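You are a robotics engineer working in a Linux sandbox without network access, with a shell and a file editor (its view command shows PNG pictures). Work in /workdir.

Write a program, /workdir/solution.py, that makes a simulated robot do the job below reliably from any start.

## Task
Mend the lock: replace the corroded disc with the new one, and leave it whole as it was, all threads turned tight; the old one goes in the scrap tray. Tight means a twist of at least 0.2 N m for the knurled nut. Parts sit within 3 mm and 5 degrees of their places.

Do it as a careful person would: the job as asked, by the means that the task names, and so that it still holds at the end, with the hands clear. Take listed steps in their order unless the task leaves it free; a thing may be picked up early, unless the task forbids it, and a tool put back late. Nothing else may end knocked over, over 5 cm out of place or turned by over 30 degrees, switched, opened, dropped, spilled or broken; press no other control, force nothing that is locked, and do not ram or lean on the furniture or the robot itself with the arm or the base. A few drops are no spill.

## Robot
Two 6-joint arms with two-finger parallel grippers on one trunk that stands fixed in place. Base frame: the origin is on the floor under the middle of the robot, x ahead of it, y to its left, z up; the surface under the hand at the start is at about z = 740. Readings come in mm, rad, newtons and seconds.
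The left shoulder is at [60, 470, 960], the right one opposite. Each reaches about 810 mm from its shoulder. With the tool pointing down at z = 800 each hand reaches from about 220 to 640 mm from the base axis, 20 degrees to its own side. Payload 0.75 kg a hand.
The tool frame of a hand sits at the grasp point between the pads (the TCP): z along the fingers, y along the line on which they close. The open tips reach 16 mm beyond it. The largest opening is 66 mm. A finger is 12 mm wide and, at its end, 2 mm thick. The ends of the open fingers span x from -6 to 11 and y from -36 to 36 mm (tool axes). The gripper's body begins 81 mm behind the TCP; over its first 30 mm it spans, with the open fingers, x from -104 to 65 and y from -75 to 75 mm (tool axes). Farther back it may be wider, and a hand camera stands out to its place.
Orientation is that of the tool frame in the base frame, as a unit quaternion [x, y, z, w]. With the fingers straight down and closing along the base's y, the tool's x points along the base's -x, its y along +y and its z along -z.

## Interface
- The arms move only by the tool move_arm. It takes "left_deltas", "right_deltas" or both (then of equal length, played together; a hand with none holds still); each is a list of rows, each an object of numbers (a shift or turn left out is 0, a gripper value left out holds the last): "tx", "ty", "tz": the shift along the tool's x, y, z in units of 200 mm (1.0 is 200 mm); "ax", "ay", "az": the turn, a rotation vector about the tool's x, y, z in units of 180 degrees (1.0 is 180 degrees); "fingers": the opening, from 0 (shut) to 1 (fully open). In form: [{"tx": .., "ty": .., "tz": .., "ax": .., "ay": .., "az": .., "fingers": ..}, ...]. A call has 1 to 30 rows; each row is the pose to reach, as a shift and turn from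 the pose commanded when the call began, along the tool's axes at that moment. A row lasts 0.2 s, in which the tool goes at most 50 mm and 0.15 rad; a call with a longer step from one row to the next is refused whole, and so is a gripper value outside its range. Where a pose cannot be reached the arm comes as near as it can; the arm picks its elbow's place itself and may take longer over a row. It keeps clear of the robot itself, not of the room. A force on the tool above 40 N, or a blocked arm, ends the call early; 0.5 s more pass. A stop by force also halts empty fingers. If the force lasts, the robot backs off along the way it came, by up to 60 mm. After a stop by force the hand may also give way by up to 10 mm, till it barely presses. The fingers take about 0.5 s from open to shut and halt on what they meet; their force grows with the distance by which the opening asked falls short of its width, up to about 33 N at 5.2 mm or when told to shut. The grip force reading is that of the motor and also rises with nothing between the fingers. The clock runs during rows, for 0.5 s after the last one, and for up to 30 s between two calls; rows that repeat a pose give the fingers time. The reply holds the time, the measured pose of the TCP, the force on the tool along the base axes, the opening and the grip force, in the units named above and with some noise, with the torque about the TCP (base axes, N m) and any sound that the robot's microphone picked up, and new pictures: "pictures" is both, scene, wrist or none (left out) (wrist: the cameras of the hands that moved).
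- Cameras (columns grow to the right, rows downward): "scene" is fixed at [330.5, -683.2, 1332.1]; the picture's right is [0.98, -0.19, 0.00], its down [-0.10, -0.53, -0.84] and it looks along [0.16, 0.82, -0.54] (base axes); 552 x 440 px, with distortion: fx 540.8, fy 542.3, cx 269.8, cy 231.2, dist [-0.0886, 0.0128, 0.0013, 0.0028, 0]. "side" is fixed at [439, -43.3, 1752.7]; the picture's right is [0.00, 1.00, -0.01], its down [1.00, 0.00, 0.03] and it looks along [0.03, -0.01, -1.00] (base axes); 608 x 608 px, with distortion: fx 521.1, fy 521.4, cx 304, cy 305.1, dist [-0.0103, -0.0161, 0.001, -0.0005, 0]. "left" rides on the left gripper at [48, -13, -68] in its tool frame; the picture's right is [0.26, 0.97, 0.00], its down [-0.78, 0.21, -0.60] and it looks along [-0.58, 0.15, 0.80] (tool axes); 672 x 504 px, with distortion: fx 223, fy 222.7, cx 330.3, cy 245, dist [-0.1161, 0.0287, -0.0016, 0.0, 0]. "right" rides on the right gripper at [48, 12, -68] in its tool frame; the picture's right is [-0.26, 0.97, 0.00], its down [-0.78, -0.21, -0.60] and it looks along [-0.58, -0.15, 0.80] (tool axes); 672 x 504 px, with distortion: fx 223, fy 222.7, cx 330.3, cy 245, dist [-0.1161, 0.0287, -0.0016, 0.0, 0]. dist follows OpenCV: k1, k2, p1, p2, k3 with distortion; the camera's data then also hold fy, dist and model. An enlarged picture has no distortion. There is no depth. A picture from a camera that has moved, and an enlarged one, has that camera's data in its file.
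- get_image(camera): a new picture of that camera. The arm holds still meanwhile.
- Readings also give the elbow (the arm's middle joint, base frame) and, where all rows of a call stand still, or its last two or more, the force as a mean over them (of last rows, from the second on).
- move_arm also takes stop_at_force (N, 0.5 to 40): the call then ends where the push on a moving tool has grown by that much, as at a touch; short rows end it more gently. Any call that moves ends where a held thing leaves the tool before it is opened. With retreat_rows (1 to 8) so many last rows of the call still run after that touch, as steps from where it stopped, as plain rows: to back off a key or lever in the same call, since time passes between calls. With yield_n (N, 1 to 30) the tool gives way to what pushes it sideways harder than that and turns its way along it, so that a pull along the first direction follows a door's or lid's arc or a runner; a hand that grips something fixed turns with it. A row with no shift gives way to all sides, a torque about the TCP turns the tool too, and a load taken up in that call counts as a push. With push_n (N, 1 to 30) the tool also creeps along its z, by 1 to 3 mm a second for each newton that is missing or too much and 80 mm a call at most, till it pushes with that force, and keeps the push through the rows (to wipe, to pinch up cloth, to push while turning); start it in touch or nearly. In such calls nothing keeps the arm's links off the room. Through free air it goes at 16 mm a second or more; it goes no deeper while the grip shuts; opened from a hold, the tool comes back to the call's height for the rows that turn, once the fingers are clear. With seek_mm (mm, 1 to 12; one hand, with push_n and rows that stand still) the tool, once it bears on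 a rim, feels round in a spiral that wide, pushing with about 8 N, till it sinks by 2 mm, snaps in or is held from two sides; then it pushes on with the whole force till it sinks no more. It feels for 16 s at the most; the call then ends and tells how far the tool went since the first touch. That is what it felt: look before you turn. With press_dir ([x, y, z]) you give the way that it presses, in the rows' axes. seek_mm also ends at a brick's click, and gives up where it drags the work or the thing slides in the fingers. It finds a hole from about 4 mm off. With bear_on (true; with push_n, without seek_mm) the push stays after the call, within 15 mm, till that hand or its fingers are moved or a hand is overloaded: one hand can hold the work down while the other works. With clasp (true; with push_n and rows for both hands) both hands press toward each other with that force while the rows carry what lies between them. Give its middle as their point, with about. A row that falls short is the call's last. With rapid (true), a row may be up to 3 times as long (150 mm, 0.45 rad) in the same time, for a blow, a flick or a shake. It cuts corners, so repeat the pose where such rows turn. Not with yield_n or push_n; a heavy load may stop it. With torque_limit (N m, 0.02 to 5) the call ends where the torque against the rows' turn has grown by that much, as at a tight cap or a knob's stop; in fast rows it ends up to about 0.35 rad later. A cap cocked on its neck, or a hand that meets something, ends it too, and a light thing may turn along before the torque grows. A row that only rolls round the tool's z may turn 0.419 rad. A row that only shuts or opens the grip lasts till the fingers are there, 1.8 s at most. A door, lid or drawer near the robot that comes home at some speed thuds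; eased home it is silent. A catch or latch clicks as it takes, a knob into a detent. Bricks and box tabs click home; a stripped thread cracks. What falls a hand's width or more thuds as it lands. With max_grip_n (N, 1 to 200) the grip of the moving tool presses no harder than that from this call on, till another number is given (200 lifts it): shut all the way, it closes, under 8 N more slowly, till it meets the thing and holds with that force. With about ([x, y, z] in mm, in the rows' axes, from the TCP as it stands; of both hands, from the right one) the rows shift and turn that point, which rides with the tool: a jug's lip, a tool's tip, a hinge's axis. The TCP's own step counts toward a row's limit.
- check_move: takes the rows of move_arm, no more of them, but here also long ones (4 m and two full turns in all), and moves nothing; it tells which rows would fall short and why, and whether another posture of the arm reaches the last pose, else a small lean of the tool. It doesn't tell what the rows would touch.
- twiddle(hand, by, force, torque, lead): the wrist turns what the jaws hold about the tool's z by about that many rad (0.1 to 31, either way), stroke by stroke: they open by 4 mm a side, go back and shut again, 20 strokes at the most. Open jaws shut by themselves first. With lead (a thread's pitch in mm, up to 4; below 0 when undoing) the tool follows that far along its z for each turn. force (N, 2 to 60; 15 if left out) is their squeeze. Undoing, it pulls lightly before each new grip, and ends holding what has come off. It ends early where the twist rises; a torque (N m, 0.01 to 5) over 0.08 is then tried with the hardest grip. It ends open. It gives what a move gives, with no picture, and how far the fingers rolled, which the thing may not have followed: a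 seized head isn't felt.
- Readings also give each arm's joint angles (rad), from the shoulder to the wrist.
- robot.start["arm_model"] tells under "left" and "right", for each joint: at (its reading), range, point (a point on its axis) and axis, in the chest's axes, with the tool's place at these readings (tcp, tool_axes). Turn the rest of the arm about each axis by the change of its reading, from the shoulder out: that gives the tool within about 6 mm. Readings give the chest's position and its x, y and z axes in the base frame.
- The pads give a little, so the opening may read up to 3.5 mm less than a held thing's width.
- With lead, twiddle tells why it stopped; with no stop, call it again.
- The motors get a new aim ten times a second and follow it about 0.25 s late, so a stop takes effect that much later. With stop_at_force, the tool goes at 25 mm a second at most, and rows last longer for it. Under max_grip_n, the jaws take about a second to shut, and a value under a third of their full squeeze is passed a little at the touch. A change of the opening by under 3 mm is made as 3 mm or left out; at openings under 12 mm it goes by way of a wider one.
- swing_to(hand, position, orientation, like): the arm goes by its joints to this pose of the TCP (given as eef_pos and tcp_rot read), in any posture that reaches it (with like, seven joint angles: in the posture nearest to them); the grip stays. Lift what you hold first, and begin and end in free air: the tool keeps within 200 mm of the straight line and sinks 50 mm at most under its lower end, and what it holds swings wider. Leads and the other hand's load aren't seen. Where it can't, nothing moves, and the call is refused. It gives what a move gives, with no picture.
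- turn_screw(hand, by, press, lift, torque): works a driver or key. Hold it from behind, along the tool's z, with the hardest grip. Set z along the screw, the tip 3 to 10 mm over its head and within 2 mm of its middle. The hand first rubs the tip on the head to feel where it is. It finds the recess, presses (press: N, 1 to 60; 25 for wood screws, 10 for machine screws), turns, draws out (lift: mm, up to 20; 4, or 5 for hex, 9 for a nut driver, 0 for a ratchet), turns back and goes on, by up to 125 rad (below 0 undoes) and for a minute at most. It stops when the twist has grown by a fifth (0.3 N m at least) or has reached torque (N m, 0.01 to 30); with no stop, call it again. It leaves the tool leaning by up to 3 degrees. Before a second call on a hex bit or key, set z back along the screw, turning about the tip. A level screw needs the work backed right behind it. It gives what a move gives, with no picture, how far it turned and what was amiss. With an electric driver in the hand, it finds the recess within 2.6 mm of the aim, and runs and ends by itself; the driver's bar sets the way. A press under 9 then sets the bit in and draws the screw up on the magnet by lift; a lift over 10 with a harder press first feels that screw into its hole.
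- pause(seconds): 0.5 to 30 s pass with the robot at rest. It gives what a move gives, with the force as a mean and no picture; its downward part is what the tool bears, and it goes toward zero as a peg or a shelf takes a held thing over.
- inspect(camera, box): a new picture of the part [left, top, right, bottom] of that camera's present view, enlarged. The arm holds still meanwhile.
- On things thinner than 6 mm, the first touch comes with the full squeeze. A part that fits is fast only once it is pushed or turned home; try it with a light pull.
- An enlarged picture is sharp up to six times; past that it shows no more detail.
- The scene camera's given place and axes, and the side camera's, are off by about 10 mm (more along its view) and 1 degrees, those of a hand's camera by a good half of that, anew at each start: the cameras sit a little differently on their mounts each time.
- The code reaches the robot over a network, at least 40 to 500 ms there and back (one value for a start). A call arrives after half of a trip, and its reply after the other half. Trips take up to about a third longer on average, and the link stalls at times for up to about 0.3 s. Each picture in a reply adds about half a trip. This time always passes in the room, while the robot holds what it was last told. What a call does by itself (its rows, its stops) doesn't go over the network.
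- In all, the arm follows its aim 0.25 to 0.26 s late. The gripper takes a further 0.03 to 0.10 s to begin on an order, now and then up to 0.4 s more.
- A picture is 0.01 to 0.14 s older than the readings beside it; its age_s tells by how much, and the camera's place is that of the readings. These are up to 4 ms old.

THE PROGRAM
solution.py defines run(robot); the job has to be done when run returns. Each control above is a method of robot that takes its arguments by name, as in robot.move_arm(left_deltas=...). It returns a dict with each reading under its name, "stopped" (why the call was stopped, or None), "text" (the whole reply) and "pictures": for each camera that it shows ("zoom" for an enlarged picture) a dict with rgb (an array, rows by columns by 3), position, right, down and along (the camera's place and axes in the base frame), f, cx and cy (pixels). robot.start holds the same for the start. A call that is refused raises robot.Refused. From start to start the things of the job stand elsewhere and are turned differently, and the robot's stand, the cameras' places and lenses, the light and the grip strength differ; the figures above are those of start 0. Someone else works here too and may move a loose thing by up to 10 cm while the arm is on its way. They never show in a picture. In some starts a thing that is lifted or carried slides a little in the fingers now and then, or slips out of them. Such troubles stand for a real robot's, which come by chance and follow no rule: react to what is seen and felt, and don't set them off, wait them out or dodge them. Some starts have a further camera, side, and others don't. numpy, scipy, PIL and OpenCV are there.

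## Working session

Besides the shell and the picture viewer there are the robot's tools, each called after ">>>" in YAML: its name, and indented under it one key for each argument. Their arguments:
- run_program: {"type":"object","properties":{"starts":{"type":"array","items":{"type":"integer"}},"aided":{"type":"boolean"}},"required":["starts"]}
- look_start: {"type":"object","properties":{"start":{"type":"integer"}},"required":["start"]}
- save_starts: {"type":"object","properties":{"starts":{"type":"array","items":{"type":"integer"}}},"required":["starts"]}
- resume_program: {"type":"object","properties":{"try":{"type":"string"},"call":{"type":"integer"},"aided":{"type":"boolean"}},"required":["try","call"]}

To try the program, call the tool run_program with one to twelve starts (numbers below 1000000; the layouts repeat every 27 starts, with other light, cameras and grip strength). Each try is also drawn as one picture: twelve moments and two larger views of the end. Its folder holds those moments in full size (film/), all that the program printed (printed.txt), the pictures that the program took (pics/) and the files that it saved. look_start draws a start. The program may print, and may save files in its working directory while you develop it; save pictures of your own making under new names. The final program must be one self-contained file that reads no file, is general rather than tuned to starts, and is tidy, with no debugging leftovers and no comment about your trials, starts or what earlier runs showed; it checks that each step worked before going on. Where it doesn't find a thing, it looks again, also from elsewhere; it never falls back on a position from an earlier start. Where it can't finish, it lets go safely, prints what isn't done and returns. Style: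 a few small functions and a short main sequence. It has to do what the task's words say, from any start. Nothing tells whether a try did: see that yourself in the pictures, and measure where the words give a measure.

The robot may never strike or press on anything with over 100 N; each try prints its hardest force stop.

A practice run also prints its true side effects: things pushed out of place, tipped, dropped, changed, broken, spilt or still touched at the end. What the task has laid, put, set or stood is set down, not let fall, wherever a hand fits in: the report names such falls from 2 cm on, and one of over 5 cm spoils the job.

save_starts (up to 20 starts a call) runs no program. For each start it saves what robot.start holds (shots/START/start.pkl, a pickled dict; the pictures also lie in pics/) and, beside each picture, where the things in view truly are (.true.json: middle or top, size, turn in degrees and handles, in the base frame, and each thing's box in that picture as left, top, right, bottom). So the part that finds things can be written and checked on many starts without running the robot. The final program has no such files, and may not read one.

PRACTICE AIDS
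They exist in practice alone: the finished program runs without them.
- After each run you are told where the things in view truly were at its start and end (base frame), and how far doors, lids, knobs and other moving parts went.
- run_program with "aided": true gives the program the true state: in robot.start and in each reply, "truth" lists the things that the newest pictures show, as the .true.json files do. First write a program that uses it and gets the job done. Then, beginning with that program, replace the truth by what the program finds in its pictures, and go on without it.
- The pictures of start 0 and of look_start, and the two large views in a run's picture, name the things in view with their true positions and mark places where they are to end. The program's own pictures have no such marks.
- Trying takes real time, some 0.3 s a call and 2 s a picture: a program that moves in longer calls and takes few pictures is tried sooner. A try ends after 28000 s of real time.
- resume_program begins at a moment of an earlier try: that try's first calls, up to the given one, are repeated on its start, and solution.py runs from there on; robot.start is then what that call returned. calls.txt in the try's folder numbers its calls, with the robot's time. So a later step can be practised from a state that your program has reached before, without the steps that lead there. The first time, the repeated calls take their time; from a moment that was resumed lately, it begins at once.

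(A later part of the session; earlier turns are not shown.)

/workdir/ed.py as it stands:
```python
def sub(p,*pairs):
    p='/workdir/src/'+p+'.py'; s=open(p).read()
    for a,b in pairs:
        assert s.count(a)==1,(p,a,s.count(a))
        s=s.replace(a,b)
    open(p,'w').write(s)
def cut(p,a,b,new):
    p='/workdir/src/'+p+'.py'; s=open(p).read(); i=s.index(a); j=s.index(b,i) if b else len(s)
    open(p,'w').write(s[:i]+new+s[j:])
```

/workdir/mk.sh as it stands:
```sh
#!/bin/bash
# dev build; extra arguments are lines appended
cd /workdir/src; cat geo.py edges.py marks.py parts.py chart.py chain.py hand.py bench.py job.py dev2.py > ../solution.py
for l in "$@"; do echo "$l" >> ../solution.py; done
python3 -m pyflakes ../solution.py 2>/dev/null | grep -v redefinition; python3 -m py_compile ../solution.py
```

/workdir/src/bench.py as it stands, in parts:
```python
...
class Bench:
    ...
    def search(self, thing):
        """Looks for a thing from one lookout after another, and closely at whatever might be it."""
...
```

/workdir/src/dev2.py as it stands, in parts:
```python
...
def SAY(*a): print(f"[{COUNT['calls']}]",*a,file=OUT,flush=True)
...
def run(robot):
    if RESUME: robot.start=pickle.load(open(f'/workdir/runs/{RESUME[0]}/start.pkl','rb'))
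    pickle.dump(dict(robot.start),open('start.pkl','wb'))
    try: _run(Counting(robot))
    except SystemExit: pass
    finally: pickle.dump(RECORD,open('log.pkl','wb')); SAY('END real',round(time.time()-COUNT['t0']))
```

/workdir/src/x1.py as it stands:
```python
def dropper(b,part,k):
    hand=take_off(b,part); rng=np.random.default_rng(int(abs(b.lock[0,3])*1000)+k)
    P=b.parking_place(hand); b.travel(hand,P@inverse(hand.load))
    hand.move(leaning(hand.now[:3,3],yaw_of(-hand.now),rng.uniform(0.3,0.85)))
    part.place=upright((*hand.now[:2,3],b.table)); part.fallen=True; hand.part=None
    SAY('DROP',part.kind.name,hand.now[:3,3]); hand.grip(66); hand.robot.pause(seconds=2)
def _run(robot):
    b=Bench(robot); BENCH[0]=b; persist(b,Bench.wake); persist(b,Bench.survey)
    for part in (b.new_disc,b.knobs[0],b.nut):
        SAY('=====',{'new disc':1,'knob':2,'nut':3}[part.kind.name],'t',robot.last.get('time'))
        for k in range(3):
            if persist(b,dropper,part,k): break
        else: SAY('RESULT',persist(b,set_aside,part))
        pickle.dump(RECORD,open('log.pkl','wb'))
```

>>> run_program:
  starts: [232,233,234,235,236,237,238,248]
  aided: true

```text
start 232: the program crashed; ended at 25 s after 21 calls; force stops 0; side effects: none; picture: runs/031_start232/film.png
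truly, at the start (base frame, mm): disc middle [557.0, 17.0, 746.0], turned -46.0 degrees; lock cover middle [467.0, 23.0, 781.0], turned -90.0 degrees; knurled nut middle [467.0, -51.0, 797.0], turned -90.0 degrees; lock knob middle [467.0, 95.0, 799.0], turned -90.0 degrees; lock knob middle [467.0, 49.0, 799.0], turned -90.0 degrees; lock knob middle [467.0, 3.0, 799.0], turned -90.0 degrees; scrap top [409.0, 278.0, 744.0], turned -85.0 degrees; scrap tray middle [409.0, 278.0, 751.0], turned -85.0 degrees
truly, at the end (base frame, mm): disc middle [557.0, 17.0, 746.0], turned -46.0 degrees; lock cover middle [467.0, 23.0, 781.0], turned -90.0 degrees; knurled nut middle [467.0, -51.0, 797.0], turned -90.0 degrees; lock knob middle [467.0, 95.0, 799.0], turned -90.0 degrees; lock knob middle [467.0, 49.0, 799.0], turned -90.0 degrees; lock knob middle [467.0, 3.0, 799.0], turned -90.0 degrees; scrap top [409.0, 278.0, 744.0], turned -85.0 degrees; scrap tray middle [409.0, 278.0, 751.0], turned -85.0 degrees
Traceback (most recent call last):
  File "solution.py", line 1696, in run
    try: _run(Counting(robot))
         ~~~~^^^^^^^^^^^^^^^^^
  File "solution.py", line 1710, in _run
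    if persist(b,dropper,part,k): break
       ~~~~~~~^^^^^^^^^^^^^^^^^^
  File "solution.py", line 1595, in persist
    step(bench, *things)
    ~~~~^^^^^^^^^^^^^^^^
  File "solution.py", line 1700, in dropper
    hand=take_off(b,part); rng=np.random.default_rng(int(abs(b.lock[0,3])*1000)+k)
  File "solution.py", line 1488, in take_off
    return fetch(bench, part)
  File "solution.py", line 1318, in fetch
    hand, grasp = pick_up(bench, part)
                  ~~~~~~~^^^^^^^^^^^^^
  File "solution.py", line 1307, in pick_up
    hand, grasp, wanted = table_grasp(bench, part)
                          ~~~~~~~~~~~^^^^^^^^^^^^^
  File "solution.py", line 1270, in table_grasp
    for yaw, (hand, grasp) in itertools.product(yaws, bench.wanted(part)):
                                                      ~~~~~~~~~~~~^^^^^^
  File "solution.py", line 1173, in wanted
    return [self.fitting(part)]
            ~~~~~~~~~~~~^^^^^^
  File "solution.py", line 1167, in fitting
    part.fitting = self.best_grasp(part.kind.proper, self.seat(part), hands, part.kind.on_lock, rolls=rolls)
                                                     ~~~~~~~~~^^^^^^
  File "solution.py", line 953, in seat
    return self.lock @ pose(part.offset)
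                       ~~~~^^^^^^^^^^^^^
  File "solution.py", line 15, in pose
    matrix[:3, :3], matrix[:3, 3] = axes, place
                    ~~~~~~^^^^^^^
ValueError: could not broadcast input array from shape (0,) into shape (3,)

start 233: the program crashed; ended at 29 s after 21 calls; force stops 0; side effects: none; picture: runs/031_start233/film.png
truly, at the start (base frame, mm): disc middle [463.0, -232.0, 746.0], turned -166.0 degrees; lock cover middle [467.0, 23.0, 781.0], turned -90.0 degrees; knurled nut middle [467.0, -51.0, 797.0], turned -90.0 degrees; lock knob middle [467.0, 95.0, 799.0], turned -90.0 degrees; lock knob middle [467.0, 49.0, 799.0], turned -90.0 degrees; lock knob middle [467.0, 3.0, 799.0], turned -90.0 degrees; scrap top [425.0, 271.0, 744.0], turned -116.0 degrees; scrap tray middle [425.0, 271.0, 751.0], turned -116.0 degrees; leaflet middle [730.0, 78.0, 873.0], turned -104.0 degrees
truly, at the end (base frame, mm): disc middle [463.0, -232.0, 746.0], turned -166.0 degrees; lock cover middle [467.0, 23.0, 781.0], turned -90.0 degrees; knurled nut middle [467.0, -51.0, 797.0], turned -90.0 degrees; lock knob middle [467.0, 95.0, 799.0], turned -90.0 degrees; lock knob middle [467.0, 49.0, 799.0], turned -90.0 degrees; lock knob middle [467.0, 3.0, 799.0], turned -90.0 degrees; scrap top [425.0, 271.0, 744.0], turned -116.0 degrees; scrap tray middle [425.0, 271.0, 751.0], turned -116.0 degrees
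Traceback (most recent call last):
  File "solution.py", line 1696, in run
    try: _run(Counting(robot))
         ~~~~^^^^^^^^^^^^^^^^^
  File "solution.py", line 1710, in _run
    if persist(b,dropper,part,k): break
       ~~~~~~~^^^^^^^^^^^^^^^^^^
  File "solution.py", line 1595, in persist
    step(bench, *things)
    ~~~~^^^^^^^^^^^^^^^^
  File "solution.py", line 1700, in dropper
    hand=take_off(b,part); rng=np.random.default_rng(int(abs(b.lock[0,3])*1000)+k)
  File "solution.py", line 1488, in take_off
    return fetch(bench, part)
  File "solution.py", line 1318, in fetch
    hand, grasp = pick_up(bench, part)
                  ~~~~~~~^^^^^^^^^^^^^
  File "solution.py", line 1307, in pick_up
    hand, grasp, wanted = table_grasp(bench, part)
                          ~~~~~~~~~~~^^^^^^^^^^^^^
  File "solution.py", line 1270, in table_grasp
    for yaw, (hand, grasp) in itertools.product(yaws, bench.wanted(part)):
                                                      ~~~~~~~~~~~~^^^^^^
  File "solution.py", line 1173, in wanted
    return [self.fitting(part)]
            ~~~~~~~~~~~~^^^^^^
  File "solution.py", line 1167, in fitting
    part.fitting = self.best_grasp(part.kind.proper, self.seat(part), hands, part.kind.on_lock, rolls=rolls)
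                                                     ~~~~~~~~~^^^^^^
  File "solution.py", line 953, in seat
    return self.lock @ pose(part.offset)
                       ~~~~^^^^^^^^^^^^^
  File "solution.py", line 15, in pose
    matrix[:3, :3], matrix[:3, 3] = axes, place
                    ~~~~~~^^^^^^^
ValueError: could not broadcast input array from shape (0,) into shape (3,)

start 234: the program crashed; ended at 27 s after 21 calls; force stops 0; side effects: none; picture: runs/031_start234/film.png
truly, at the start (base frame, mm): disc middle [515.0, -132.0, 746.0], turned -151.0 degrees; lock cover middle [467.0, 23.0, 781.0], turned -90.0 degrees; knurled nut middle [467.0, -51.0, 797.0], turned -90.0 degrees; lock knob middle [467.0, 95.0, 799.0], turned -90.0 degrees; lock knob middle [467.0, 49.0, 799.0], turned -90.0 degrees; lock knob middle [467.0, 3.0, 799.0], turned -90.0 degrees; scrap top [422.0, 298.0, 744.0], turned -89.0 degrees; scrap tray middle [422.0, 298.0, 751.0], turned -89.0 degrees
truly, at the end (base frame, mm): disc middle [515.0, -132.0, 746.0], turned -151.0 degrees; lock cover middle [467.0, 23.0, 781.0], turned -90.0 degrees; knurled nut middle [467.0, -51.0, 797.0], turned -90.0 degrees; lock knob middle [467.0, 95.0, 799.0], turned -90.0 degrees; lock knob middle [467.0, 49.0, 799.0], turned -90.0 degrees; lock knob middle [467.0, 3.0, 799.0], turned -90.0 degrees; scrap top [422.0, 298.0, 744.0], turned -89.0 degrees; scrap tray middle [422.0, 298.0, 751.0], turned -89.0 degrees
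Traceback (most recent call last):
  File "solution.py", line 1696, in run
    try: _run(Counting(robot))
         ~~~~^^^^^^^^^^^^^^^^^
  File "solution.py", line 1710, in _run
    if persist(b,dropper,part,k): break
       ~~~~~~~^^^^^^^^^^^^^^^^^^
  File "solution.py", line 1595, in persist
    step(bench, *things)
    ~~~~^^^^^^^^^^^^^^^^
  File "solution.py", line 1700, in dropper
    hand=take_off(b,part); rng=np.random.default_rng(int(abs(b.lock[0,3])*1000)+k)
  File "solution.py", line 1488, in take_off
    return fetch(bench, part)
  File "solution.py", line 1318, in fetch
    hand, grasp = pick_up(bench, part)
                  ~~~~~~~^^^^^^^^^^^^^
  File "solution.py", line 1307, in pick_up
    hand, grasp, wanted = table_grasp(bench, part)
                          ~~~~~~~~~~~^^^^^^^^^^^^^
  File "solution.py", line 1270, in table_grasp
    for yaw, (hand, grasp) in itertools.product(yaws, bench.wanted(part)):
                                                      ~~~~~~~~~~~~^^^^^^
  File "solution.py", line 1173, in wanted
    return [self.fitting(part)]
            ~~~~~~~~~~~~^^^^^^
  File "solution.py", line 1167, in fitting
    part.fitting = self.best_grasp(part.kind.proper, self.seat(part), hands, part.kind.on_lock, rolls=rolls)
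                                                     ~~~~~~~~~^^^^^^
  File "solution.py", line 953, in seat
    return self.lock @ pose(part.offset)
                       ~~~~^^^^^^^^^^^^^
  File "solution.py", line 15, in pose
    matrix[:3, :3], matrix[:3, 3] = axes, place
                    ~~~~~~^^^^^^^
ValueError: could not broadcast input array from shape (0,) into shape (3,)

start 235: the program crashed; ended at 26 s after 20 calls; force stops 0; side effects: none; picture: runs/031_start235/film.png
truly, at the start (base frame, mm): disc middle [615.0, -213.0, 746.0], turned 58.0 degrees; lock cover middle [467.0, 22.0, 781.0], turned -90.0 degrees; knurled nut middle [467.0, -52.0, 797.0], turned -90.0 degrees; lock knob middle [467.0, 95.0, 799.0], turned -90.0 degrees; lock knob middle [467.0, 49.0, 799.0], turned -90.0 degrees; lock knob middle [467.0, 3.0, 799.0], turned -90.0 degrees; scrap top [437.0, 287.0, 744.0], turned -96.0 degrees; scrap tray middle [437.0, 287.0, 751.0], turned -96.0 degrees; leaflet middle [731.0, 135.0, 873.0], turned -87.0 degrees
truly, at the end (base frame, mm): disc middle [615.0, -213.0, 746.0], turned 58.0 degrees; lock cover middle [467.0, 22.0, 781.0], turned -90.0 degrees; knurled nut middle [467.0, -52.0, 797.0], turned -90.0 degrees; lock knob middle [467.0, 95.0, 799.0], turned -90.0 degrees; lock knob middle [467.0, 49.0, 799.0], turned -90.0 degrees; lock knob middle [467.0, 3.0, 799.0], turned -90.0 degrees; scrap top [437.0, 287.0, 744.0], turned -96.0 degrees; scrap tray middle [437.0, 287.0, 751.0], turned -96.0 degrees
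Traceback (most recent call last):
  File "solution.py", line 1696, in run
    try: _run(Counting(robot))
         ~~~~^^^^^^^^^^^^^^^^^
  File "solution.py", line 1710, in _run
    if persist(b,dropper,part,k): break
       ~~~~~~~^^^^^^^^^^^^^^^^^^
  File "solution.py", line 1595, in persist
    step(bench, *things)
    ~~~~^^^^^^^^^^^^^^^^
  File "solution.py", line 1700, in dropper
    hand=take_off(b,part); rng=np.random.default_rng(int(abs(b.lock[0,3])*1000)+k)
  File "solution.py", line 1488, in take_off
    return fetch(bench, part)
  File "solution.py", line 1318, in fetch
    hand, grasp = pick_up(bench, part)
                  ~~~~~~~^^^^^^^^^^^^^
  File "solution.py", line 1307, in pick_up
    hand, grasp, wanted = table_grasp(bench, part)
                          ~~~~~~~~~~~^^^^^^^^^^^^^
  File "solution.py", line 1270, in table_grasp
    for yaw, (hand, grasp) in itertools.product(yaws, bench.wanted(part)):
                                                      ~~~~~~~~~~~~^^^^^^
  File "solution.py", line 1173, in wanted
    return [self.fitting(part)]
            ~~~~~~~~~~~~^^^^^^
  File "solution.py", line 1167, in fitting
    part.fitting = self.best_grasp(part.kind.proper, self.seat(part), hands, part.kind.on_lock, rolls=rolls)
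                                                     ~~~~~~~~~^^^^^^
  File "solution.py", line 953, in seat
    return self.lock @ pose(part.offset)
                       ~~~~^^^^^^^^^^^^^
  File "solution.py", line 15, in pose
    matrix[:3, :3], matrix[:3, 3] = axes, place
                    ~~~~~~^^^^^^^
ValueError: could not broadcast input array from shape (0,) into shape (3,)

start 236: the program crashed; ended at 26 s after 21 calls; force stops 0; side effects: none; picture: runs/031_start236/film.png
truly, at the start (base frame, mm): disc middle [544.0, -136.0, 746.0], turned 34.0 degrees; lock cover middle [467.0, 22.0, 781.0], turned -90.0 degrees; knurled nut middle [467.0, -52.0, 797.0], turned -90.0 degrees; lock knob middle [467.0, 95.0, 799.0], turned -90.0 degrees; lock knob middle [467.0, 49.0, 799.0], turned -90.0 degrees; lock knob middle [467.0, 3.0, 799.0], turned -90.0 degrees; scrap top [491.0, 315.0, 744.0], turned -91.0 degrees; scrap tray middle [491.0, 315.0, 751.0], turned -91.0 degrees
truly, at the end (base frame, mm): disc middle [544.0, -136.0, 746.0], turned 34.0 degrees; lock cover middle [467.0, 22.0, 781.0], turned -90.0 degrees; knurled nut middle [467.0, -52.0, 797.0], turned -90.0 degrees; lock knob middle [467.0, 95.0, 799.0], turned -90.0 degrees; lock knob middle [467.0, 49.0, 799.0], turned -90.0 degrees; lock knob middle [467.0, 3.0, 799.0], turned -90.0 degrees; scrap top [491.0, 315.0, 744.0], turned -91.0 degrees; scrap tray middle [491.0, 315.0, 751.0], turned -91.0 degrees
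Traceback (most recent call last):
  File "solution.py", line 1696, in run
    try: _run(Counting(robot))
         ~~~~^^^^^^^^^^^^^^^^^
  File "solution.py", line 1710, in _run
    if persist(b,dropper,part,k): break
       ~~~~~~~^^^^^^^^^^^^^^^^^^
  File "solution.py", line 1595, in persist
    step(bench, *things)
    ~~~~^^^^^^^^^^^^^^^^
  File "solution.py", line 1700, in dropper
    hand=take_off(b,part); rng=np.random.default_rng(int(abs(b.lock[0,3])*1000)+k)
  File "solution.py", line 1488, in take_off
    return fetch(bench, part)
  File "solution.py", line 1318, in fetch
    hand, grasp = pick_up(bench, part)
                  ~~~~~~~^^^^^^^^^^^^^
  File "solution.py", line 1307, in pick_up
    hand, grasp, wanted = table_grasp(bench, part)
                          ~~~~~~~~~~~^^^^^^^^^^^^^
  File "solution.py", line 1270, in table_grasp
    for yaw, (hand, grasp) in itertools.product(yaws, bench.wanted(part)):
                                                      ~~~~~~~~~~~~^^^^^^
  File "solution.py", line 1173, in wanted
    return [self.fitting(part)]
            ~~~~~~~~~~~~^^^^^^
  File "solution.py", line 1167, in fitting
    part.fitting = self.best_grasp(part.kind.proper, self.seat(part), hands, part.kind.on_lock, rolls=rolls)
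                                                     ~~~~~~~~~^^^^^^
  File "solution.py", line 953, in seat
    return self.lock @ pose(part.offset)
                       ~~~~^^^^^^^^^^^^^
  File "solution.py", line 15, in pose
    matrix[:3, :3], matrix[:3, 3] = axes, place
                    ~~~~~~^^^^^^^
ValueError: could not broadcast input array from shape (0,) into shape (3,)

start 237: the program crashed; ended at 27 s after 21 calls; force stops 0; side effects: none; picture: runs/031_start237/film.png
truly, at the start (base frame, mm): disc middle [517.0, -165.0, 746.0], turned 51.0 degrees; lock cover middle [467.0, 22.0, 781.0], turned -90.0 degrees; knurled nut middle [467.0, -52.0, 797.0], turned -90.0 degrees; lock knob middle [467.0, 95.0, 799.0], turned -90.0 degrees; lock knob middle [467.0, 49.0, 799.0], turned -90.0 degrees; lock knob middle [467.0, 3.0, 799.0], turned -90.0 degrees; scrap top [454.0, 255.0, 744.0], turned -89.0 degrees; scrap tray middle [454.0, 255.0, 751.0], turned -89.0 degrees; leaflet middle [706.0, -97.0, 873.0], turned -75.0 degrees
truly, at the end (base frame, mm): disc middle [517.0, -165.0, 746.0], turned 51.0 degrees; lock cover middle [467.0, 22.0, 781.0], turned -90.0 degrees; knurled nut middle [467.0, -52.0, 797.0], turned -90.0 degrees; lock knob middle [467.0, 95.0, 799.0], turned -90.0 degrees; lock knob middle [467.0, 49.0, 799.0], turned -90.0 degrees; lock knob middle [467.0, 3.0, 799.0], turned -90.0 degrees; scrap top [454.0, 255.0, 744.0], turned -89.0 degrees; scrap tray middle [454.0, 255.0, 751.0], turned -89.0 degrees; leaflet middle [706.0, -97.0, 873.0], turned -75.0 degrees
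Traceback (most recent call last):
  File "solution.py", line 1696, in run
    try: _run(Counting(robot))
         ~~~~^^^^^^^^^^^^^^^^^
  File "solution.py", line 1710, in _run
    if persist(b,dropper,part,k): break
       ~~~~~~~^^^^^^^^^^^^^^^^^^
  File "solution.py", line 1595, in persist
    step(bench, *things)
    ~~~~^^^^^^^^^^^^^^^^
  File "solution.py", line 1700, in dropper
    hand=take_off(b,part); rng=np.random.default_rng(int(abs(b.lock[0,3])*1000)+k)
  File "solution.py", line 1488, in take_off
    return fetch(bench, part)
  File "solution.py", line 1318, in fetch
    hand, grasp = pick_up(bench, part)
                  ~~~~~~~^^^^^^^^^^^^^
  File "solution.py", line 1307, in pick_up
    hand, grasp, wanted = table_grasp(bench, part)
                          ~~~~~~~~~~~^^^^^^^^^^^^^
  File "solution.py", line 1270, in table_grasp
    for yaw, (hand, grasp) in itertools.product(yaws, bench.wanted(part)):
                                                      ~~~~~~~~~~~~^^^^^^
  File "solution.py", line 1173, in wanted
    return [self.fitting(part)]
            ~~~~~~~~~~~~^^^^^^
  File "solution.py", line 1167, in fitting
    part.fitting = self.best_grasp(part.kind.proper, self.seat(part), hands, part.kind.on_lock, rolls=rolls)
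                                                     ~~~~~~~~~^^^^^^
  File "solution.py", line 953, in seat
    return self.lock @ pose(part.offset)
                       ~~~~^^^^^^^^^^^^^
  File "solution.py", line 15, in pose
    matrix[:3, :3], matrix[:3, 3] = axes, place
                    ~~~~~~^^^^^^^
ValueError: could not broadcast input array from shape (0,) into shape (3,)

start 238: the program crashed; ended at 35 s after 21 calls; force stops 0; side effects: none; picture: runs/031_start238/film.png
truly, at the start (base frame, mm): disc middle [249.0, 56.0, 746.0], turned -113.0 degrees; lock cover middle [467.0, 23.0, 781.0], turned -90.0 degrees; knurled nut middle [467.0, -51.0, 797.0], turned -90.0 degrees; lock knob middle [467.0, 95.0, 799.0], turned -90.0 degrees; lock knob middle [467.0, 49.0, 799.0], turned -90.0 degrees; lock knob middle [467.0, 3.0, 799.0], turned -90.0 degrees; scrap top [434.0, 269.0, 744.0], turned -104.0 degrees; scrap tray middle [434.0, 269.0, 751.0], turned -104.0 degrees
truly, at the end (base frame, mm): disc middle [249.0, 56.0, 746.0], turned -113.0 degrees; lock cover middle [467.0, 23.0, 781.0], turned -90.0 degrees; knurled nut middle [467.0, -51.0, 797.0], turned -90.0 degrees; lock knob middle [467.0, 95.0, 799.0], turned -90.0 degrees; lock knob middle [467.0, 49.0, 799.0], turned -90.0 degrees; lock knob middle [467.0, 3.0, 799.0], turned -90.0 degrees; scrap top [434.0, 269.0, 744.0], turned -104.0 degrees; scrap tray middle [434.0, 269.0, 751.0], turned -104.0 degrees
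Traceback (most recent call last):
  File "solution.py", line 1696, in run
    try: _run(Counting(robot))
         ~~~~^^^^^^^^^^^^^^^^^
  File "solution.py", line 1710, in _run
    if persist(b,dropper,part,k): break
       ~~~~~~~^^^^^^^^^^^^^^^^^^
  File "solution.py", line 1595, in persist
    step(bench, *things)
    ~~~~^^^^^^^^^^^^^^^^
  File "solution.py", line 1700, in dropper
    hand=take_off(b,part); rng=np.random.default_rng(int(abs(b.lock[0,3])*1000)+k)
  File "solution.py", line 1488, in take_off
    return fetch(bench, part)
  File "solution.py", line 1318, in fetch
    hand, grasp = pick_up(bench, part)
                  ~~~~~~~^^^^^^^^^^^^^
  File "solution.py", line 1307, in pick_up
    hand, grasp, wanted = table_grasp(bench, part)
                          ~~~~~~~~~~~^^^^^^^^^^^^^
  File "solution.py", line 1270, in table_grasp
    for yaw, (hand, grasp) in itertools.product(yaws, bench.wanted(part)):
                                                      ~~~~~~~~~~~~^^^^^^
  File "solution.py", line 1173, in wanted
    return [self.fitting(part)]
            ~~~~~~~~~~~~^^^^^^
  File "solution.py", line 1167, in fitting
    part.fitting = self.best_grasp(part.kind.proper, self.seat(part), hands, part.kind.on_lock, rolls=rolls)
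                                                     ~~~~~~~~~^^^^^^
  File "solution.py", line 953, in seat
    return self.lock @ pose(part.offset)
                       ~~~~^^^^^^^^^^^^^
  File "solution.py", line 15, in pose
    matrix[:3, :3], matrix[:3, 3] = axes, place
                    ~~~~~~^^^^^^^
ValueError: could not broadcast input array from shape (0,) into shape (3,)

start 248: the program crashed; ended at 30 s after 20 calls; force stops 0; side effects: none; picture: runs/031_start248/film.png
truly, at the start (base frame, mm): disc middle [553.0, 17.0, 746.0], turned -146.0 degrees; lock cover middle [467.0, 22.0, 781.0], turned -90.0 degrees; knurled nut middle [467.0, -52.0, 797.0], turned -90.0 degrees; lock knob middle [467.0, 95.0, 799.0], turned -90.0 degrees; lock knob middle [467.0, 49.0, 799.0], turned -90.0 degrees; lock knob middle [467.0, 3.0, 799.0], turned -90.0 degrees; scrap top [411.0, 283.0, 744.0], turned -126.0 degrees; scrap tray middle [411.0, 283.0, 751.0], turned -126.0 degrees; leaflet middle [745.0, 18.0, 873.0], turned -107.0 degrees
truly, at the end (base frame, mm): disc middle [553.0, 17.0, 746.0], turned -146.0 degrees; lock cover middle [467.0, 22.0, 781.0], turned -90.0 degrees; knurled nut middle [467.0, -52.0, 797.0], turned -90.0 degrees; lock knob middle [467.0, 95.0, 799.0], turned -90.0 degrees; lock knob middle [467.0, 49.0, 799.0], turned -90.0 degrees; lock knob middle [467.0, 3.0, 799.0], turned -90.0 degrees; scrap top [411.0, 283.0, 744.0], turned -126.0 degrees; scrap tray middle [411.0, 283.0, 751.0], turned -126.0 degrees
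Traceback (most recent call last):
  File "solution.py", line 1696, in run
    try: _run(Counting(robot))
         ~~~~^^^^^^^^^^^^^^^^^
  File "solution.py", line 1710, in _run
    if persist(b,dropper,part,k): break
       ~~~~~~~^^^^^^^^^^^^^^^^^^
  File "solution.py", line 1595, in persist
    step(bench, *things)
    ~~~~^^^^^^^^^^^^^^^^
  File "solution.py", line 1700, in dropper
    hand=take_off(b,part); rng=np.random.default_rng(int(abs(b.lock[0,3])*1000)+k)
  File "solution.py", line 1488, in take_off
    return fetch(bench, part)
  File "solution.py", line 1318, in fetch
    hand, grasp = pick_up(bench, part)
                  ~~~~~~~^^^^^^^^^^^^^
  File "solution.py", line 1307, in pick_up
    hand, grasp, wanted = table_grasp(bench, part)
                          ~~~~~~~~~~~^^^^^^^^^^^^^
  File "solution.py", line 1270, in table_grasp
    for yaw, (hand, grasp) in itertools.product(yaws, bench.wanted(part)):
                                                      ~~~~~~~~~~~~^^^^^^
  File "solution.py", line 1173, in wanted
    return [self.fitting(part)]
            ~~~~~~~~~~~~^^^^^^
  File "solution.py", line 1167, in fitting
    part.fitting = self.best_grasp(part.kind.proper, self.seat(part), hands, part.kind.on_lock, rolls=rolls)
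                                                     ~~~~~~~~~^^^^^^
  File "solution.py", line 953, in seat
    return self.lock @ pose(part.offset)
                       ~~~~^^^^^^^^^^^^^
  File "solution.py", line 15, in pose
    matrix[:3, :3], matrix[:3, 3] = axes, place
                    ~~~~~~^^^^^^^
ValueError: could not broadcast input array from shape (0,) into shape (3,)
```

```bash
cd /workdir; sed -i 's/persist(b,Bench.survey)$/persist(b,Bench.survey); b.new_disc.offset=b.discs[1].offset/' src/x1.py; python3 - <<'E'
from ed import *
sub('dev2',("    except SystemExit: pass\n","    except SystemExit: pass\n    except Exception as e:\n        import traceback; SAY('CRASH',traceback.format_exc()); print('CRASH',repr(e))\n"))
E
./mk.sh "$(cat src/x1.py)"; rm -rf runs/031_*
```

```text
(no output)
```

>>> run_program:
  starts: [233,234,236,237,238,239,240,241]
  aided: true

```text
start 233: the program ran to its end; ended at 225 s after 133 calls; force stops 0; side effects: lk disc1 is still touched; picture: runs/032_start233/film.png
truly, at the start (base frame, mm): disc middle [463.0, -232.0, 746.0], turned -166.0 degrees; lock cover middle [467.0, 23.0, 781.0], turned -90.0 degrees; knurled nut middle [467.0, -51.0, 797.0], turned -90.0 degrees; lock knob middle [467.0, 95.0, 799.0], turned -90.0 degrees; lock knob middle [467.0, 49.0, 799.0], turned -90.0 degrees; lock knob middle [467.0, 3.0, 799.0], turned -90.0 degrees; scrap top [425.0, 271.0, 744.0], turned -116.0 degrees; scrap tray middle [425.0, 271.0, 751.0], turned -116.0 degrees; leaflet middle [730.0, 78.0, 873.0], turned -104.0 degrees
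truly, at the end (base frame, mm): disc middle [467.0, 95.0, 779.0], turned -90.0 degrees; disc middle [287.0, -388.0, 881.0], turned -152.0 degrees; lock cover middle [467.0, 23.0, 781.0], turned -90.0 degrees; knurled nut middle [467.0, -51.0, 797.0], turned -90.0 degrees; lock knob middle [404.0, 58.0, 748.0], turned -25.0 degrees; lock knob middle [467.0, 49.0, 799.0], turned -90.0 degrees; lock knob middle [467.0, 3.0, 799.0], turned -90.0 degrees; scrap top [425.0, 271.0, 744.0], turned -116.0 degrees; scrap tray middle [425.0, 271.0, 751.0], turned -116.0 degrees; leaflet middle [730.0, 78.0, 873.0], turned -104.0 degrees

start 234: the program ran to its end; ended at 3811 s after 2181 calls; force stops 0; side effects: none; picture: runs/032_start234/film.png
truly, at the start (base frame, mm): disc middle [515.0, -132.0, 746.0], turned -151.0 degrees; lock cover middle [467.0, 23.0, 781.0], turned -90.0 degrees; knurled nut middle [467.0, -51.0, 797.0], turned -90.0 degrees; lock knob middle [467.0, 95.0, 799.0], turned -90.0 degrees; lock knob middle [467.0, 49.0, 799.0], turned -90.0 degrees; lock knob middle [467.0, 3.0, 799.0], turned -90.0 degrees; scrap top [422.0, 298.0, 744.0], turned -89.0 degrees; scrap tray middle [422.0, 298.0, 751.0], turned -89.0 degrees
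truly, at the end (base frame, mm): disc middle [317.0, 227.0, 746.0], turned -29.0 degrees; lock cover middle [467.0, 23.0, 781.0], turned -90.0 degrees; knurled nut middle [339.0, -218.0, 747.0], turned -8.0 degrees; lock knob middle [364.0, 169.0, 748.0], turned -89.0 degrees; lock knob middle [467.0, 49.0, 799.0], turned -90.0 degrees; lock knob middle [467.0, 3.0, 799.0], turned -90.0 degrees; scrap top [422.0, 298.0, 744.0], turned -89.0 degrees; scrap tray middle [422.0, 298.0, 751.0], turned -89.0 degrees

start 236: the program ran to its end; ended at 6168 s after 3245 calls; force stops 0; side effects: none; picture: runs/032_start236/film.png
truly, at the start (base frame, mm): disc middle [544.0, -136.0, 746.0], turned 34.0 degrees; lock cover middle [467.0, 22.0, 781.0], turned -90.0 degrees; knurled nut middle [467.0, -52.0, 797.0], turned -90.0 degrees; lock knob middle [467.0, 95.0, 799.0], turned -90.0 degrees; lock knob middle [467.0, 49.0, 799.0], turned -90.0 degrees; lock knob middle [467.0, 3.0, 799.0], turned -90.0 degrees; scrap top [491.0, 315.0, 744.0], turned -91.0 degrees; scrap tray middle [491.0, 315.0, 751.0], turned -91.0 degrees
truly, at the end (base frame, mm): disc middle [312.0, 245.0, 746.0], turned -55.0 degrees; lock cover middle [467.0, 23.0, 781.0], turned -90.0 degrees; knurled nut middle [366.0, -189.0, 747.0], turned -78.0 degrees; lock knob middle [386.0, 220.0, 748.0], turned -89.0 degrees; lock knob middle [467.0, 49.0, 799.0], turned -90.0 degrees; lock knob middle [467.0, 3.0, 799.0], turned -90.0 degrees; scrap top [491.0, 315.0, 744.0], turned -91.0 degrees; scrap tray middle [491.0, 315.0, 751.0], turned -91.0 degrees

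start 237: the program ran to its end; ended at 3048 s after 1730 calls; force stops 0; side effects: none; picture: runs/032_start237/film.png
truly, at the start (base frame, mm): disc middle [517.0, -165.0, 746.0], turned 51.0 degrees; lock cover middle [467.0, 22.0, 781.0], turned -90.0 degrees; knurled nut middle [467.0, -52.0, 797.0], turned -90.0 degrees; lock knob middle [467.0, 95.0, 799.0], turned -90.0 degrees; lock knob middle [467.0, 49.0, 799.0], turned -90.0 degrees; lock knob middle [467.0, 3.0, 799.0], turned -90.0 degrees; scrap top [454.0, 255.0, 744.0], turned -89.0 degrees; scrap tray middle [454.0, 255.0, 751.0], turned -89.0 degrees; leaflet middle [706.0, -97.0, 873.0], turned -75.0 degrees
truly, at the end (base frame, mm): disc middle [325.0, 228.0, 746.0], turned -77.0 degrees; lock cover middle [467.0, 23.0, 781.0], turned -90.0 degrees; knurled nut middle [337.0, -213.0, 747.0], turned 101.0 degrees; lock knob middle [302.0, 151.0, 749.0], turned 159.0 degrees; lock knob middle [467.0, 49.0, 799.0], turned -90.0 degrees; lock knob middle [467.0, 3.0, 799.0], turned -90.0 degrees; scrap top [454.0, 255.0, 744.0], turned -89.0 degrees; scrap tray middle [454.0, 255.0, 751.0], turned -89.0 degrees; leaflet middle [706.0, -97.0, 873.0], turned -75.0 degrees

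start 238: the program ran to its end; ended at 2156 s after 835 calls; force stops 0; side effects: lk knob0 is still touched; picture: runs/032_start238/film.png
truly, at the start (base frame, mm): disc middle [249.0, 56.0, 746.0], turned -113.0 degrees; lock cover middle [467.0, 23.0, 781.0], turned -90.0 degrees; knurled nut middle [467.0, -51.0, 797.0], turned -90.0 degrees; lock knob middle [467.0, 95.0, 799.0], turned -90.0 degrees; lock knob middle [467.0, 49.0, 799.0], turned -90.0 degrees; lock knob middle [467.0, 3.0, 799.0], turned -90.0 degrees; scrap top [434.0, 269.0, 744.0], turned -104.0 degrees; scrap tray middle [434.0, 269.0, 751.0], turned -104.0 degrees
truly, at the end (base frame, mm): disc middle [317.0, 212.0, 746.0], turned -11.0 degrees; lock cover middle [467.0, 23.0, 781.0], turned -90.0 degrees; knurled nut middle [337.0, -220.0, 753.0], turned -148.0 degrees; lock knob middle [292.0, 391.0, 885.0], turned 129.0 degrees; lock knob middle [467.0, 49.0, 799.0], turned -90.0 degrees; lock knob middle [467.0, 3.0, 799.0], turned -90.0 degrees; scrap top [434.0, 269.0, 744.0], turned -104.0 degrees; scrap tray middle [434.0, 269.0, 751.0], turned -104.0 degrees; leaflet middle [797.0, -76.0, 873.0], turned -82.0 degrees

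start 239: the program ran to its end; ended at 3002 s after 1443 calls; force stops 0; side effects: none; picture: runs/032_start239/film.png
truly, at the start (base frame, mm): disc middle [348.0, 11.0, 746.0], turned -144.0 degrees; lock cover middle [467.0, 72.0, 781.0], turned -90.0 degrees; knurled nut middle [467.0, -2.0, 797.0], turned -90.0 degrees; lock knob middle [467.0, 144.0, 799.0], turned -90.0 degrees; lock knob middle [467.0, 98.0, 799.0], turned -90.0 degrees; lock knob middle [467.0, 53.0, 799.0], turned -90.0 degrees; scrap top [444.0, 331.0, 744.0], turned -96.0 degrees; scrap tray middle [444.0, 331.0, 751.0], turned -96.0 degrees
truly, at the end (base frame, mm): disc middle [352.0, 195.0, 746.0], turned -72.0 degrees; lock cover middle [467.0, 73.0, 781.0], turned -90.0 degrees; knurled nut middle [287.0, 238.0, 747.0], turned 119.0 degrees; lock knob middle [308.0, 135.0, 748.0], turned -91.0 degrees; lock knob middle [467.0, 98.0, 799.0], turned -90.0 degrees; lock knob middle [467.0, 53.0, 799.0], turned -90.0 degrees; scrap top [444.0, 331.0, 744.0], turned -96.0 degrees; scrap tray middle [444.0, 331.0, 751.0], turned -96.0 degrees

start 240: the program ran to its end; ended at 1516 s after 665 calls; force stops 0; side effects: lk knob0 is still touched; picture: runs/032_start240/film.png
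truly, at the start (base frame, mm): disc middle [549.0, -296.0, 746.0], turned 173.0 degrees; lock cover middle [467.0, 22.0, 781.0], turned -90.0 degrees; knurled nut middle [467.0, -52.0, 797.0], turned -90.0 degrees; lock knob middle [467.0, 95.0, 799.0], turned -90.0 degrees; lock knob middle [467.0, 49.0, 799.0], turned -90.0 degrees; lock knob middle [467.0, 3.0, 799.0], turned -90.0 degrees; scrap top [372.0, 247.0, 744.0], turned -88.0 degrees; scrap tray middle [372.0, 247.0, 751.0], turned -88.0 degrees
truly, at the end (base frame, mm): disc middle [354.0, 125.0, 746.0], turned -70.0 degrees; lock cover middle [467.0, 23.0, 781.0], turned -90.0 degrees; knurled nut middle [327.0, -227.0, 747.0], turned -146.0 degrees; lock knob middle [289.0, 392.0, 884.0], turned -145.0 degrees; lock knob middle [467.0, 49.0, 799.0], turned -90.0 degrees; lock knob middle [467.0, 3.0, 799.0], turned -90.0 degrees; scrap top [372.0, 247.0, 744.0], turned -88.0 degrees; scrap tray middle [372.0, 247.0, 751.0], turned -88.0 degrees

start 241: the program ran to its end; ended at 6335 s after 3353 calls; force stops 1, the hardest at 40 N; side effects: none; picture: runs/032_start241/film.png
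truly, at the start (base frame, mm): disc middle [434.0, -165.0, 746.0], turned -76.0 degrees; lock cover middle [467.0, 22.0, 781.0], turned -90.0 degrees; knurled nut middle [467.0, -52.0, 797.0], turned -90.0 degrees; lock knob middle [467.0, 95.0, 799.0], turned -90.0 degrees; lock knob middle [467.0, 49.0, 799.0], turned -90.0 degrees; lock knob middle [467.0, 3.0, 799.0], turned -90.0 degrees; scrap top [445.0, 341.0, 744.0], turned -53.0 degrees; scrap tray middle [445.0, 341.0, 751.0], turned -53.0 degrees
truly, at the end (base frame, mm): disc middle [316.0, 238.0, 746.0], turned -11.0 degrees; lock cover middle [467.0, 23.0, 781.0], turned -90.0 degrees; knurled nut middle [352.0, -206.0, 747.0], turned -79.0 degrees; lock knob middle [376.0, 193.0, 748.0], turned -89.0 degrees; lock knob middle [467.0, 49.0, 799.0], turned -90.0 degrees; lock knob middle [467.0, 3.0, 799.0], turned -90.0 degrees; scrap top [445.0, 341.0, 744.0], turned -53.0 degrees; scrap tray middle [445.0, 341.0, 751.0], turned -53.0 degrees
```

```bash
cd /workdir; cat > an36.py <<'E'
import re,glob,sys
for r in sorted(glob.glob(f'runs/{sys.argv[1]}_*')):
    out=''
    for l in open(r+'/dev.txt'):
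        c=l[1:l.find(']')]
        if '=====' in l: out+='\n  '+l.split()[2]+':'
        elif 'DROP' in l: out+=f' |D{c} '
        elif 'TROUBLE' in l: out+=f' <{c} {l.split("TROUBLE")[1].strip()[:32]}> '
        elif 'RESULT' in l: out+=' R:'+l.split('RESULT')[1].strip()[:20]
        elif 'set down' in l: out+='.'
        elif 'landed' in l: out+=last
        elif 'examine' in l:
            a=re.search(r' (up|side|flip) ([\d.]+)',l); t=re.search(r' t(\d+)',l); last=a.group(1)[0]+('?' if not t else {0:'U',1:'S',2:'F'}[round(int(t.group(1))/90)])
    print(r[-3:],re.sub(r'((\S\S\.)\2{2,})',lambda m:f'{m.group(2)}x{len(m.group(1))//3} ',out)[:1500])
E
python3 an36.py 032
```

```text
233 
  1:uU.uU |D66 fF <88 the right arm does not reach [37>  <89 the right arm does not reach [37>  <90 the right arm does not reach [37>  <91 the right arm does not reach [37>  <92 the right arm does not reach [37>  <93 the right arm does not reach [37> 
  2:uU |D109  <112 the left arm refused a move: row>  <114 the left arm refused a move: row>  <116 the left arm refused a move: row>  <118 the left arm refused a move: row>  <120 the left arm refused a move: row>  <122 the left arm refused a move: row> 
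  3: <123 the left arm refused a move: row>  <125 the left arm refused a move: row>  <127 the left arm refused a move: row>  <129 the left arm refused a move: row>  <131 the left arm refused a move: row>  <133 the left arm refused a move: row> 
234 
  1:uU.uU.uU |D98 fUfUfUfUfUfU.sS.fUfUfUfUfUfUfU. <269 no hand gets at the new disc> sS.fUfUfUfUfUfUfUfUfUfUfUfU.sS.fUfUfUfUfUfUfUfUfUfUfUfUfUfUfUfUfUfU <526 the new disc can't be taken> fUfUfUfUfUfUfUfUfUfUfUfUfUfUfUfUfUfU <633 the new disc can't be taken> fUfUfUfUfUfU.sS.fUfUfUfUfUfUfUfUfUfUfUfUfUfUfUfUfU.sS.fUfUfUfUfUfUfUfUfUfUfUfU.sS.fUfUfUfUfU.sS. <1088 the new disc can't be taken the > fUfUfUfUfUfUfUfUfU.sS.fUfUfUfUfUfUfUfUfUfUfUfUfUfUfUfUfUfU <1297 the new disc can't be taken> fUfUfUfUfUfU.sS.fUfUfUfUfUfUfUfUfUfUfUfUfUfUfUfUfUfU <1490 the new disc can't be taken> 
  2:uU |D1512 sS.sS.uU.uU |D1613 u?. <1685 the knob can't be taken> fF.sS.uU.fUfUfU.sS. <1862 the knob can't be taken> f?.sS.uU |D1938 sS.sS.uU. R:None
  3:uU |D2114 uU |D2135 uF |D2155 uU. R:None
236 
  1:uU.uU |D64 uU.fU.sS.fU.sS.fF.sS.fU. <340 the new disc can't be taken the > sS.fU.sS.fU.sS.fU.sS.f?. <651 the new disc can't be taken the > sS.fU.sS.fUfU.sS.fU.sS.f?. <940 the new disc can't be taken the > sS.fU.sS.fU.sS.fU.sS.fU. <1192 the new disc can't be taken the > sS.u? |D1258 fF.sS.fU.sS.fU.sS.fUfU.sS. <1514 the new disc can't be taken the > fU.sS.fU.sS.fU.sS.fU.sS. <1768 the new disc can't be taken the > fU.sS.fUfU.sS.fU.sS.fU.sS. <2035 the new disc can't be taken the > fU.sS.fU.sS.fU.sS.fUfU.sS. <2280 the new disc can't be taken the > fUfU.sS.fU.sS.fF.sS.fU.sS. <2526 the new disc can't be taken the > fU.sS.fU.sS.fU.sS.fU.sS. <2767 the new disc can't be taken the > 
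  2:uU |D2785 sS.sS.uU |D2858 sS.sS.uU |D2933 uU. R:None
  3:uU |D3053 fF.sS.uU |D3137 f?.sS.uU |D3218 uU. R:None
237 
  1:uU.uU |D64 fF.sS.fF.sS.fUfUfUfU.sS.fUfUfUfUfUfUfUfUfUfUfUfUfUfUfUfUfUfU <425 the new disc can't be taken> fU.sS.fUfUfUfUfUfUfUfUfUfUfUfUfU.sS.fUfUfUfUfUfUfUfUfUfUfUfUfUfUfUfUfU <738 the new disc can't be taken> fUfUfUfUfUfUfUfUfUfUfUfUfUfUfUfUfUfU <845 the new disc can't be taken> fUfUfUfUfUfUfUfUfUfUfUfUfUfUfUfUfUfU <953 the new disc can't be taken> fUfUfUfUfUfUfUfUfUfUfUfUfUfUfUfUfUfU <1062 the new disc can't be taken> fUfUfUfUfUfUfU <1112 the left arm was stopped: stoppe> 
  2: <1113 the new disc slipped out of the > uU |D1131  <1166 the knob can't be taken>  <1203 the knob can't be taken>  <1238 the knob can't be taken>  <1273 the knob can't be taken>  <1308 the knob can't be taken> uF. <1383 the knob can't be taken> 
  3:uU |D1476 sS.uU <1520 the right arm was stopped: stopp> uU |D1542 f?.sS.uU <1637 the right arm was stopped: stopp> fF <1656 the right arm was stopped: stopp> uU.uU |D1704 uU. R:None
238 
  1:uU.uU |D65 uU |D85 fUfU.sS.uU.uU |D219 uU. R:None
  2:uU |D263 fF <281 the left arm does not reach [377>  <282 the left arm does not reach [378>  <283 the left arm does not reach [378>  <284 the left arm does not reach [380>  <285 the left arm does not reach [380>  <286 the left arm does not reach [380> 
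  3:uU |D378 f?.fF.sS.sS.uU |D531 fF.f?.sS.sS.uU |D685 fF.fF. <755 no hand gets at the nut>  <770 no hand gets at the nut>  <787 no hand gets at the nut>  <802 no hand gets at the nut>  <817 no hand gets at the nut>  <835 no hand gets at the nut>  R:no hand gets at the 
239 
  1:uU |D43 fF.sS.uU |D131 f?.sS.uU |D219 uU. R:None
  2:uU |D262 uU.uU |D311 f?.sS.fU.sS. <469 the knob can't be taken>  <506 the knob can't be taken> fF.sS.uU.uU |D612 sS.sS.uU.uU. R:None
  3:uU |D858 uUuU.uU |D910 uF.f?. <1043 the nut can't be taken> sS.uU |D1127  <1271 the nut can't be taken> fF.sS.uU. R:None
240 
  1:uU.uU |D72 uU |D92 uU |D112 uU. R:None
  2:uU |D157 sSsS.sS.uU |D233 sS.fU.sS.fF.sS.uU.uU |D421 f? <438 the left arm does not reach [478>  <439 the left arm does not reach [479>  <440 the left arm does not reach [479>  <441 the left arm does not reach [479>  <442 the left arm does not reach [479>  <443 the left arm does not reach [479>  R:the left arm does no
  3:uU |D537 uU |D558 uU |D579 f?.sS.uU. R:None
241 
  1:uU <42 the right arm was stopped: stopp> uU |D66 fU.sS.fU.sS.fU.sS.fU.sS. <352 the new disc can't be taken the > fU.sS.fU.sS.fU.sS.fU.sS. <643 the new disc can't be taken the > fU.sS.fU.sS.fU.sS.fU.sS. <930 the new disc can't be taken the > fU.sS.fU.sS.fU.sS.fU.sS. <1217 the new disc can't be taken the > fU <1234 the left arm was stopped: stoppe> uU |D1256 fF.sS.fU.sS.fU.sS.f?.sS. <1544 the new disc can't be taken the > fU.sS.fU.sS.fU <1703 the left arm was stopped: stoppe> fU.sS.fU <1793 the left arm was stopped: stoppe> uU.fU.sS.fU <1910 the left arm was stopped: stoppe> fU.sS.fU.sS.fU.sS.fU.sS. <2197 the new disc can't be taken the > f?.sS.fU.sS.fF.sS.fU.sS. <2485 the new disc can't be taken the > 
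  2:uU |D2502  <2537 the knob can't be taken> f?.sS.fUfUfUfUfUfUfUfUfUfUfUfUfUfUfU.sS.uU |D2748 sS.sS.fU.sS.uU |D2882 sS.sS. <2971 the knob can't be taken> f?.sS.fUfUfU.sS.uU. R:None
  3:uU |D3212 uU |D3233 fF.sS.uU |D3309 f? <3324 the right arm was stopped: stopp> u?. R:None
```

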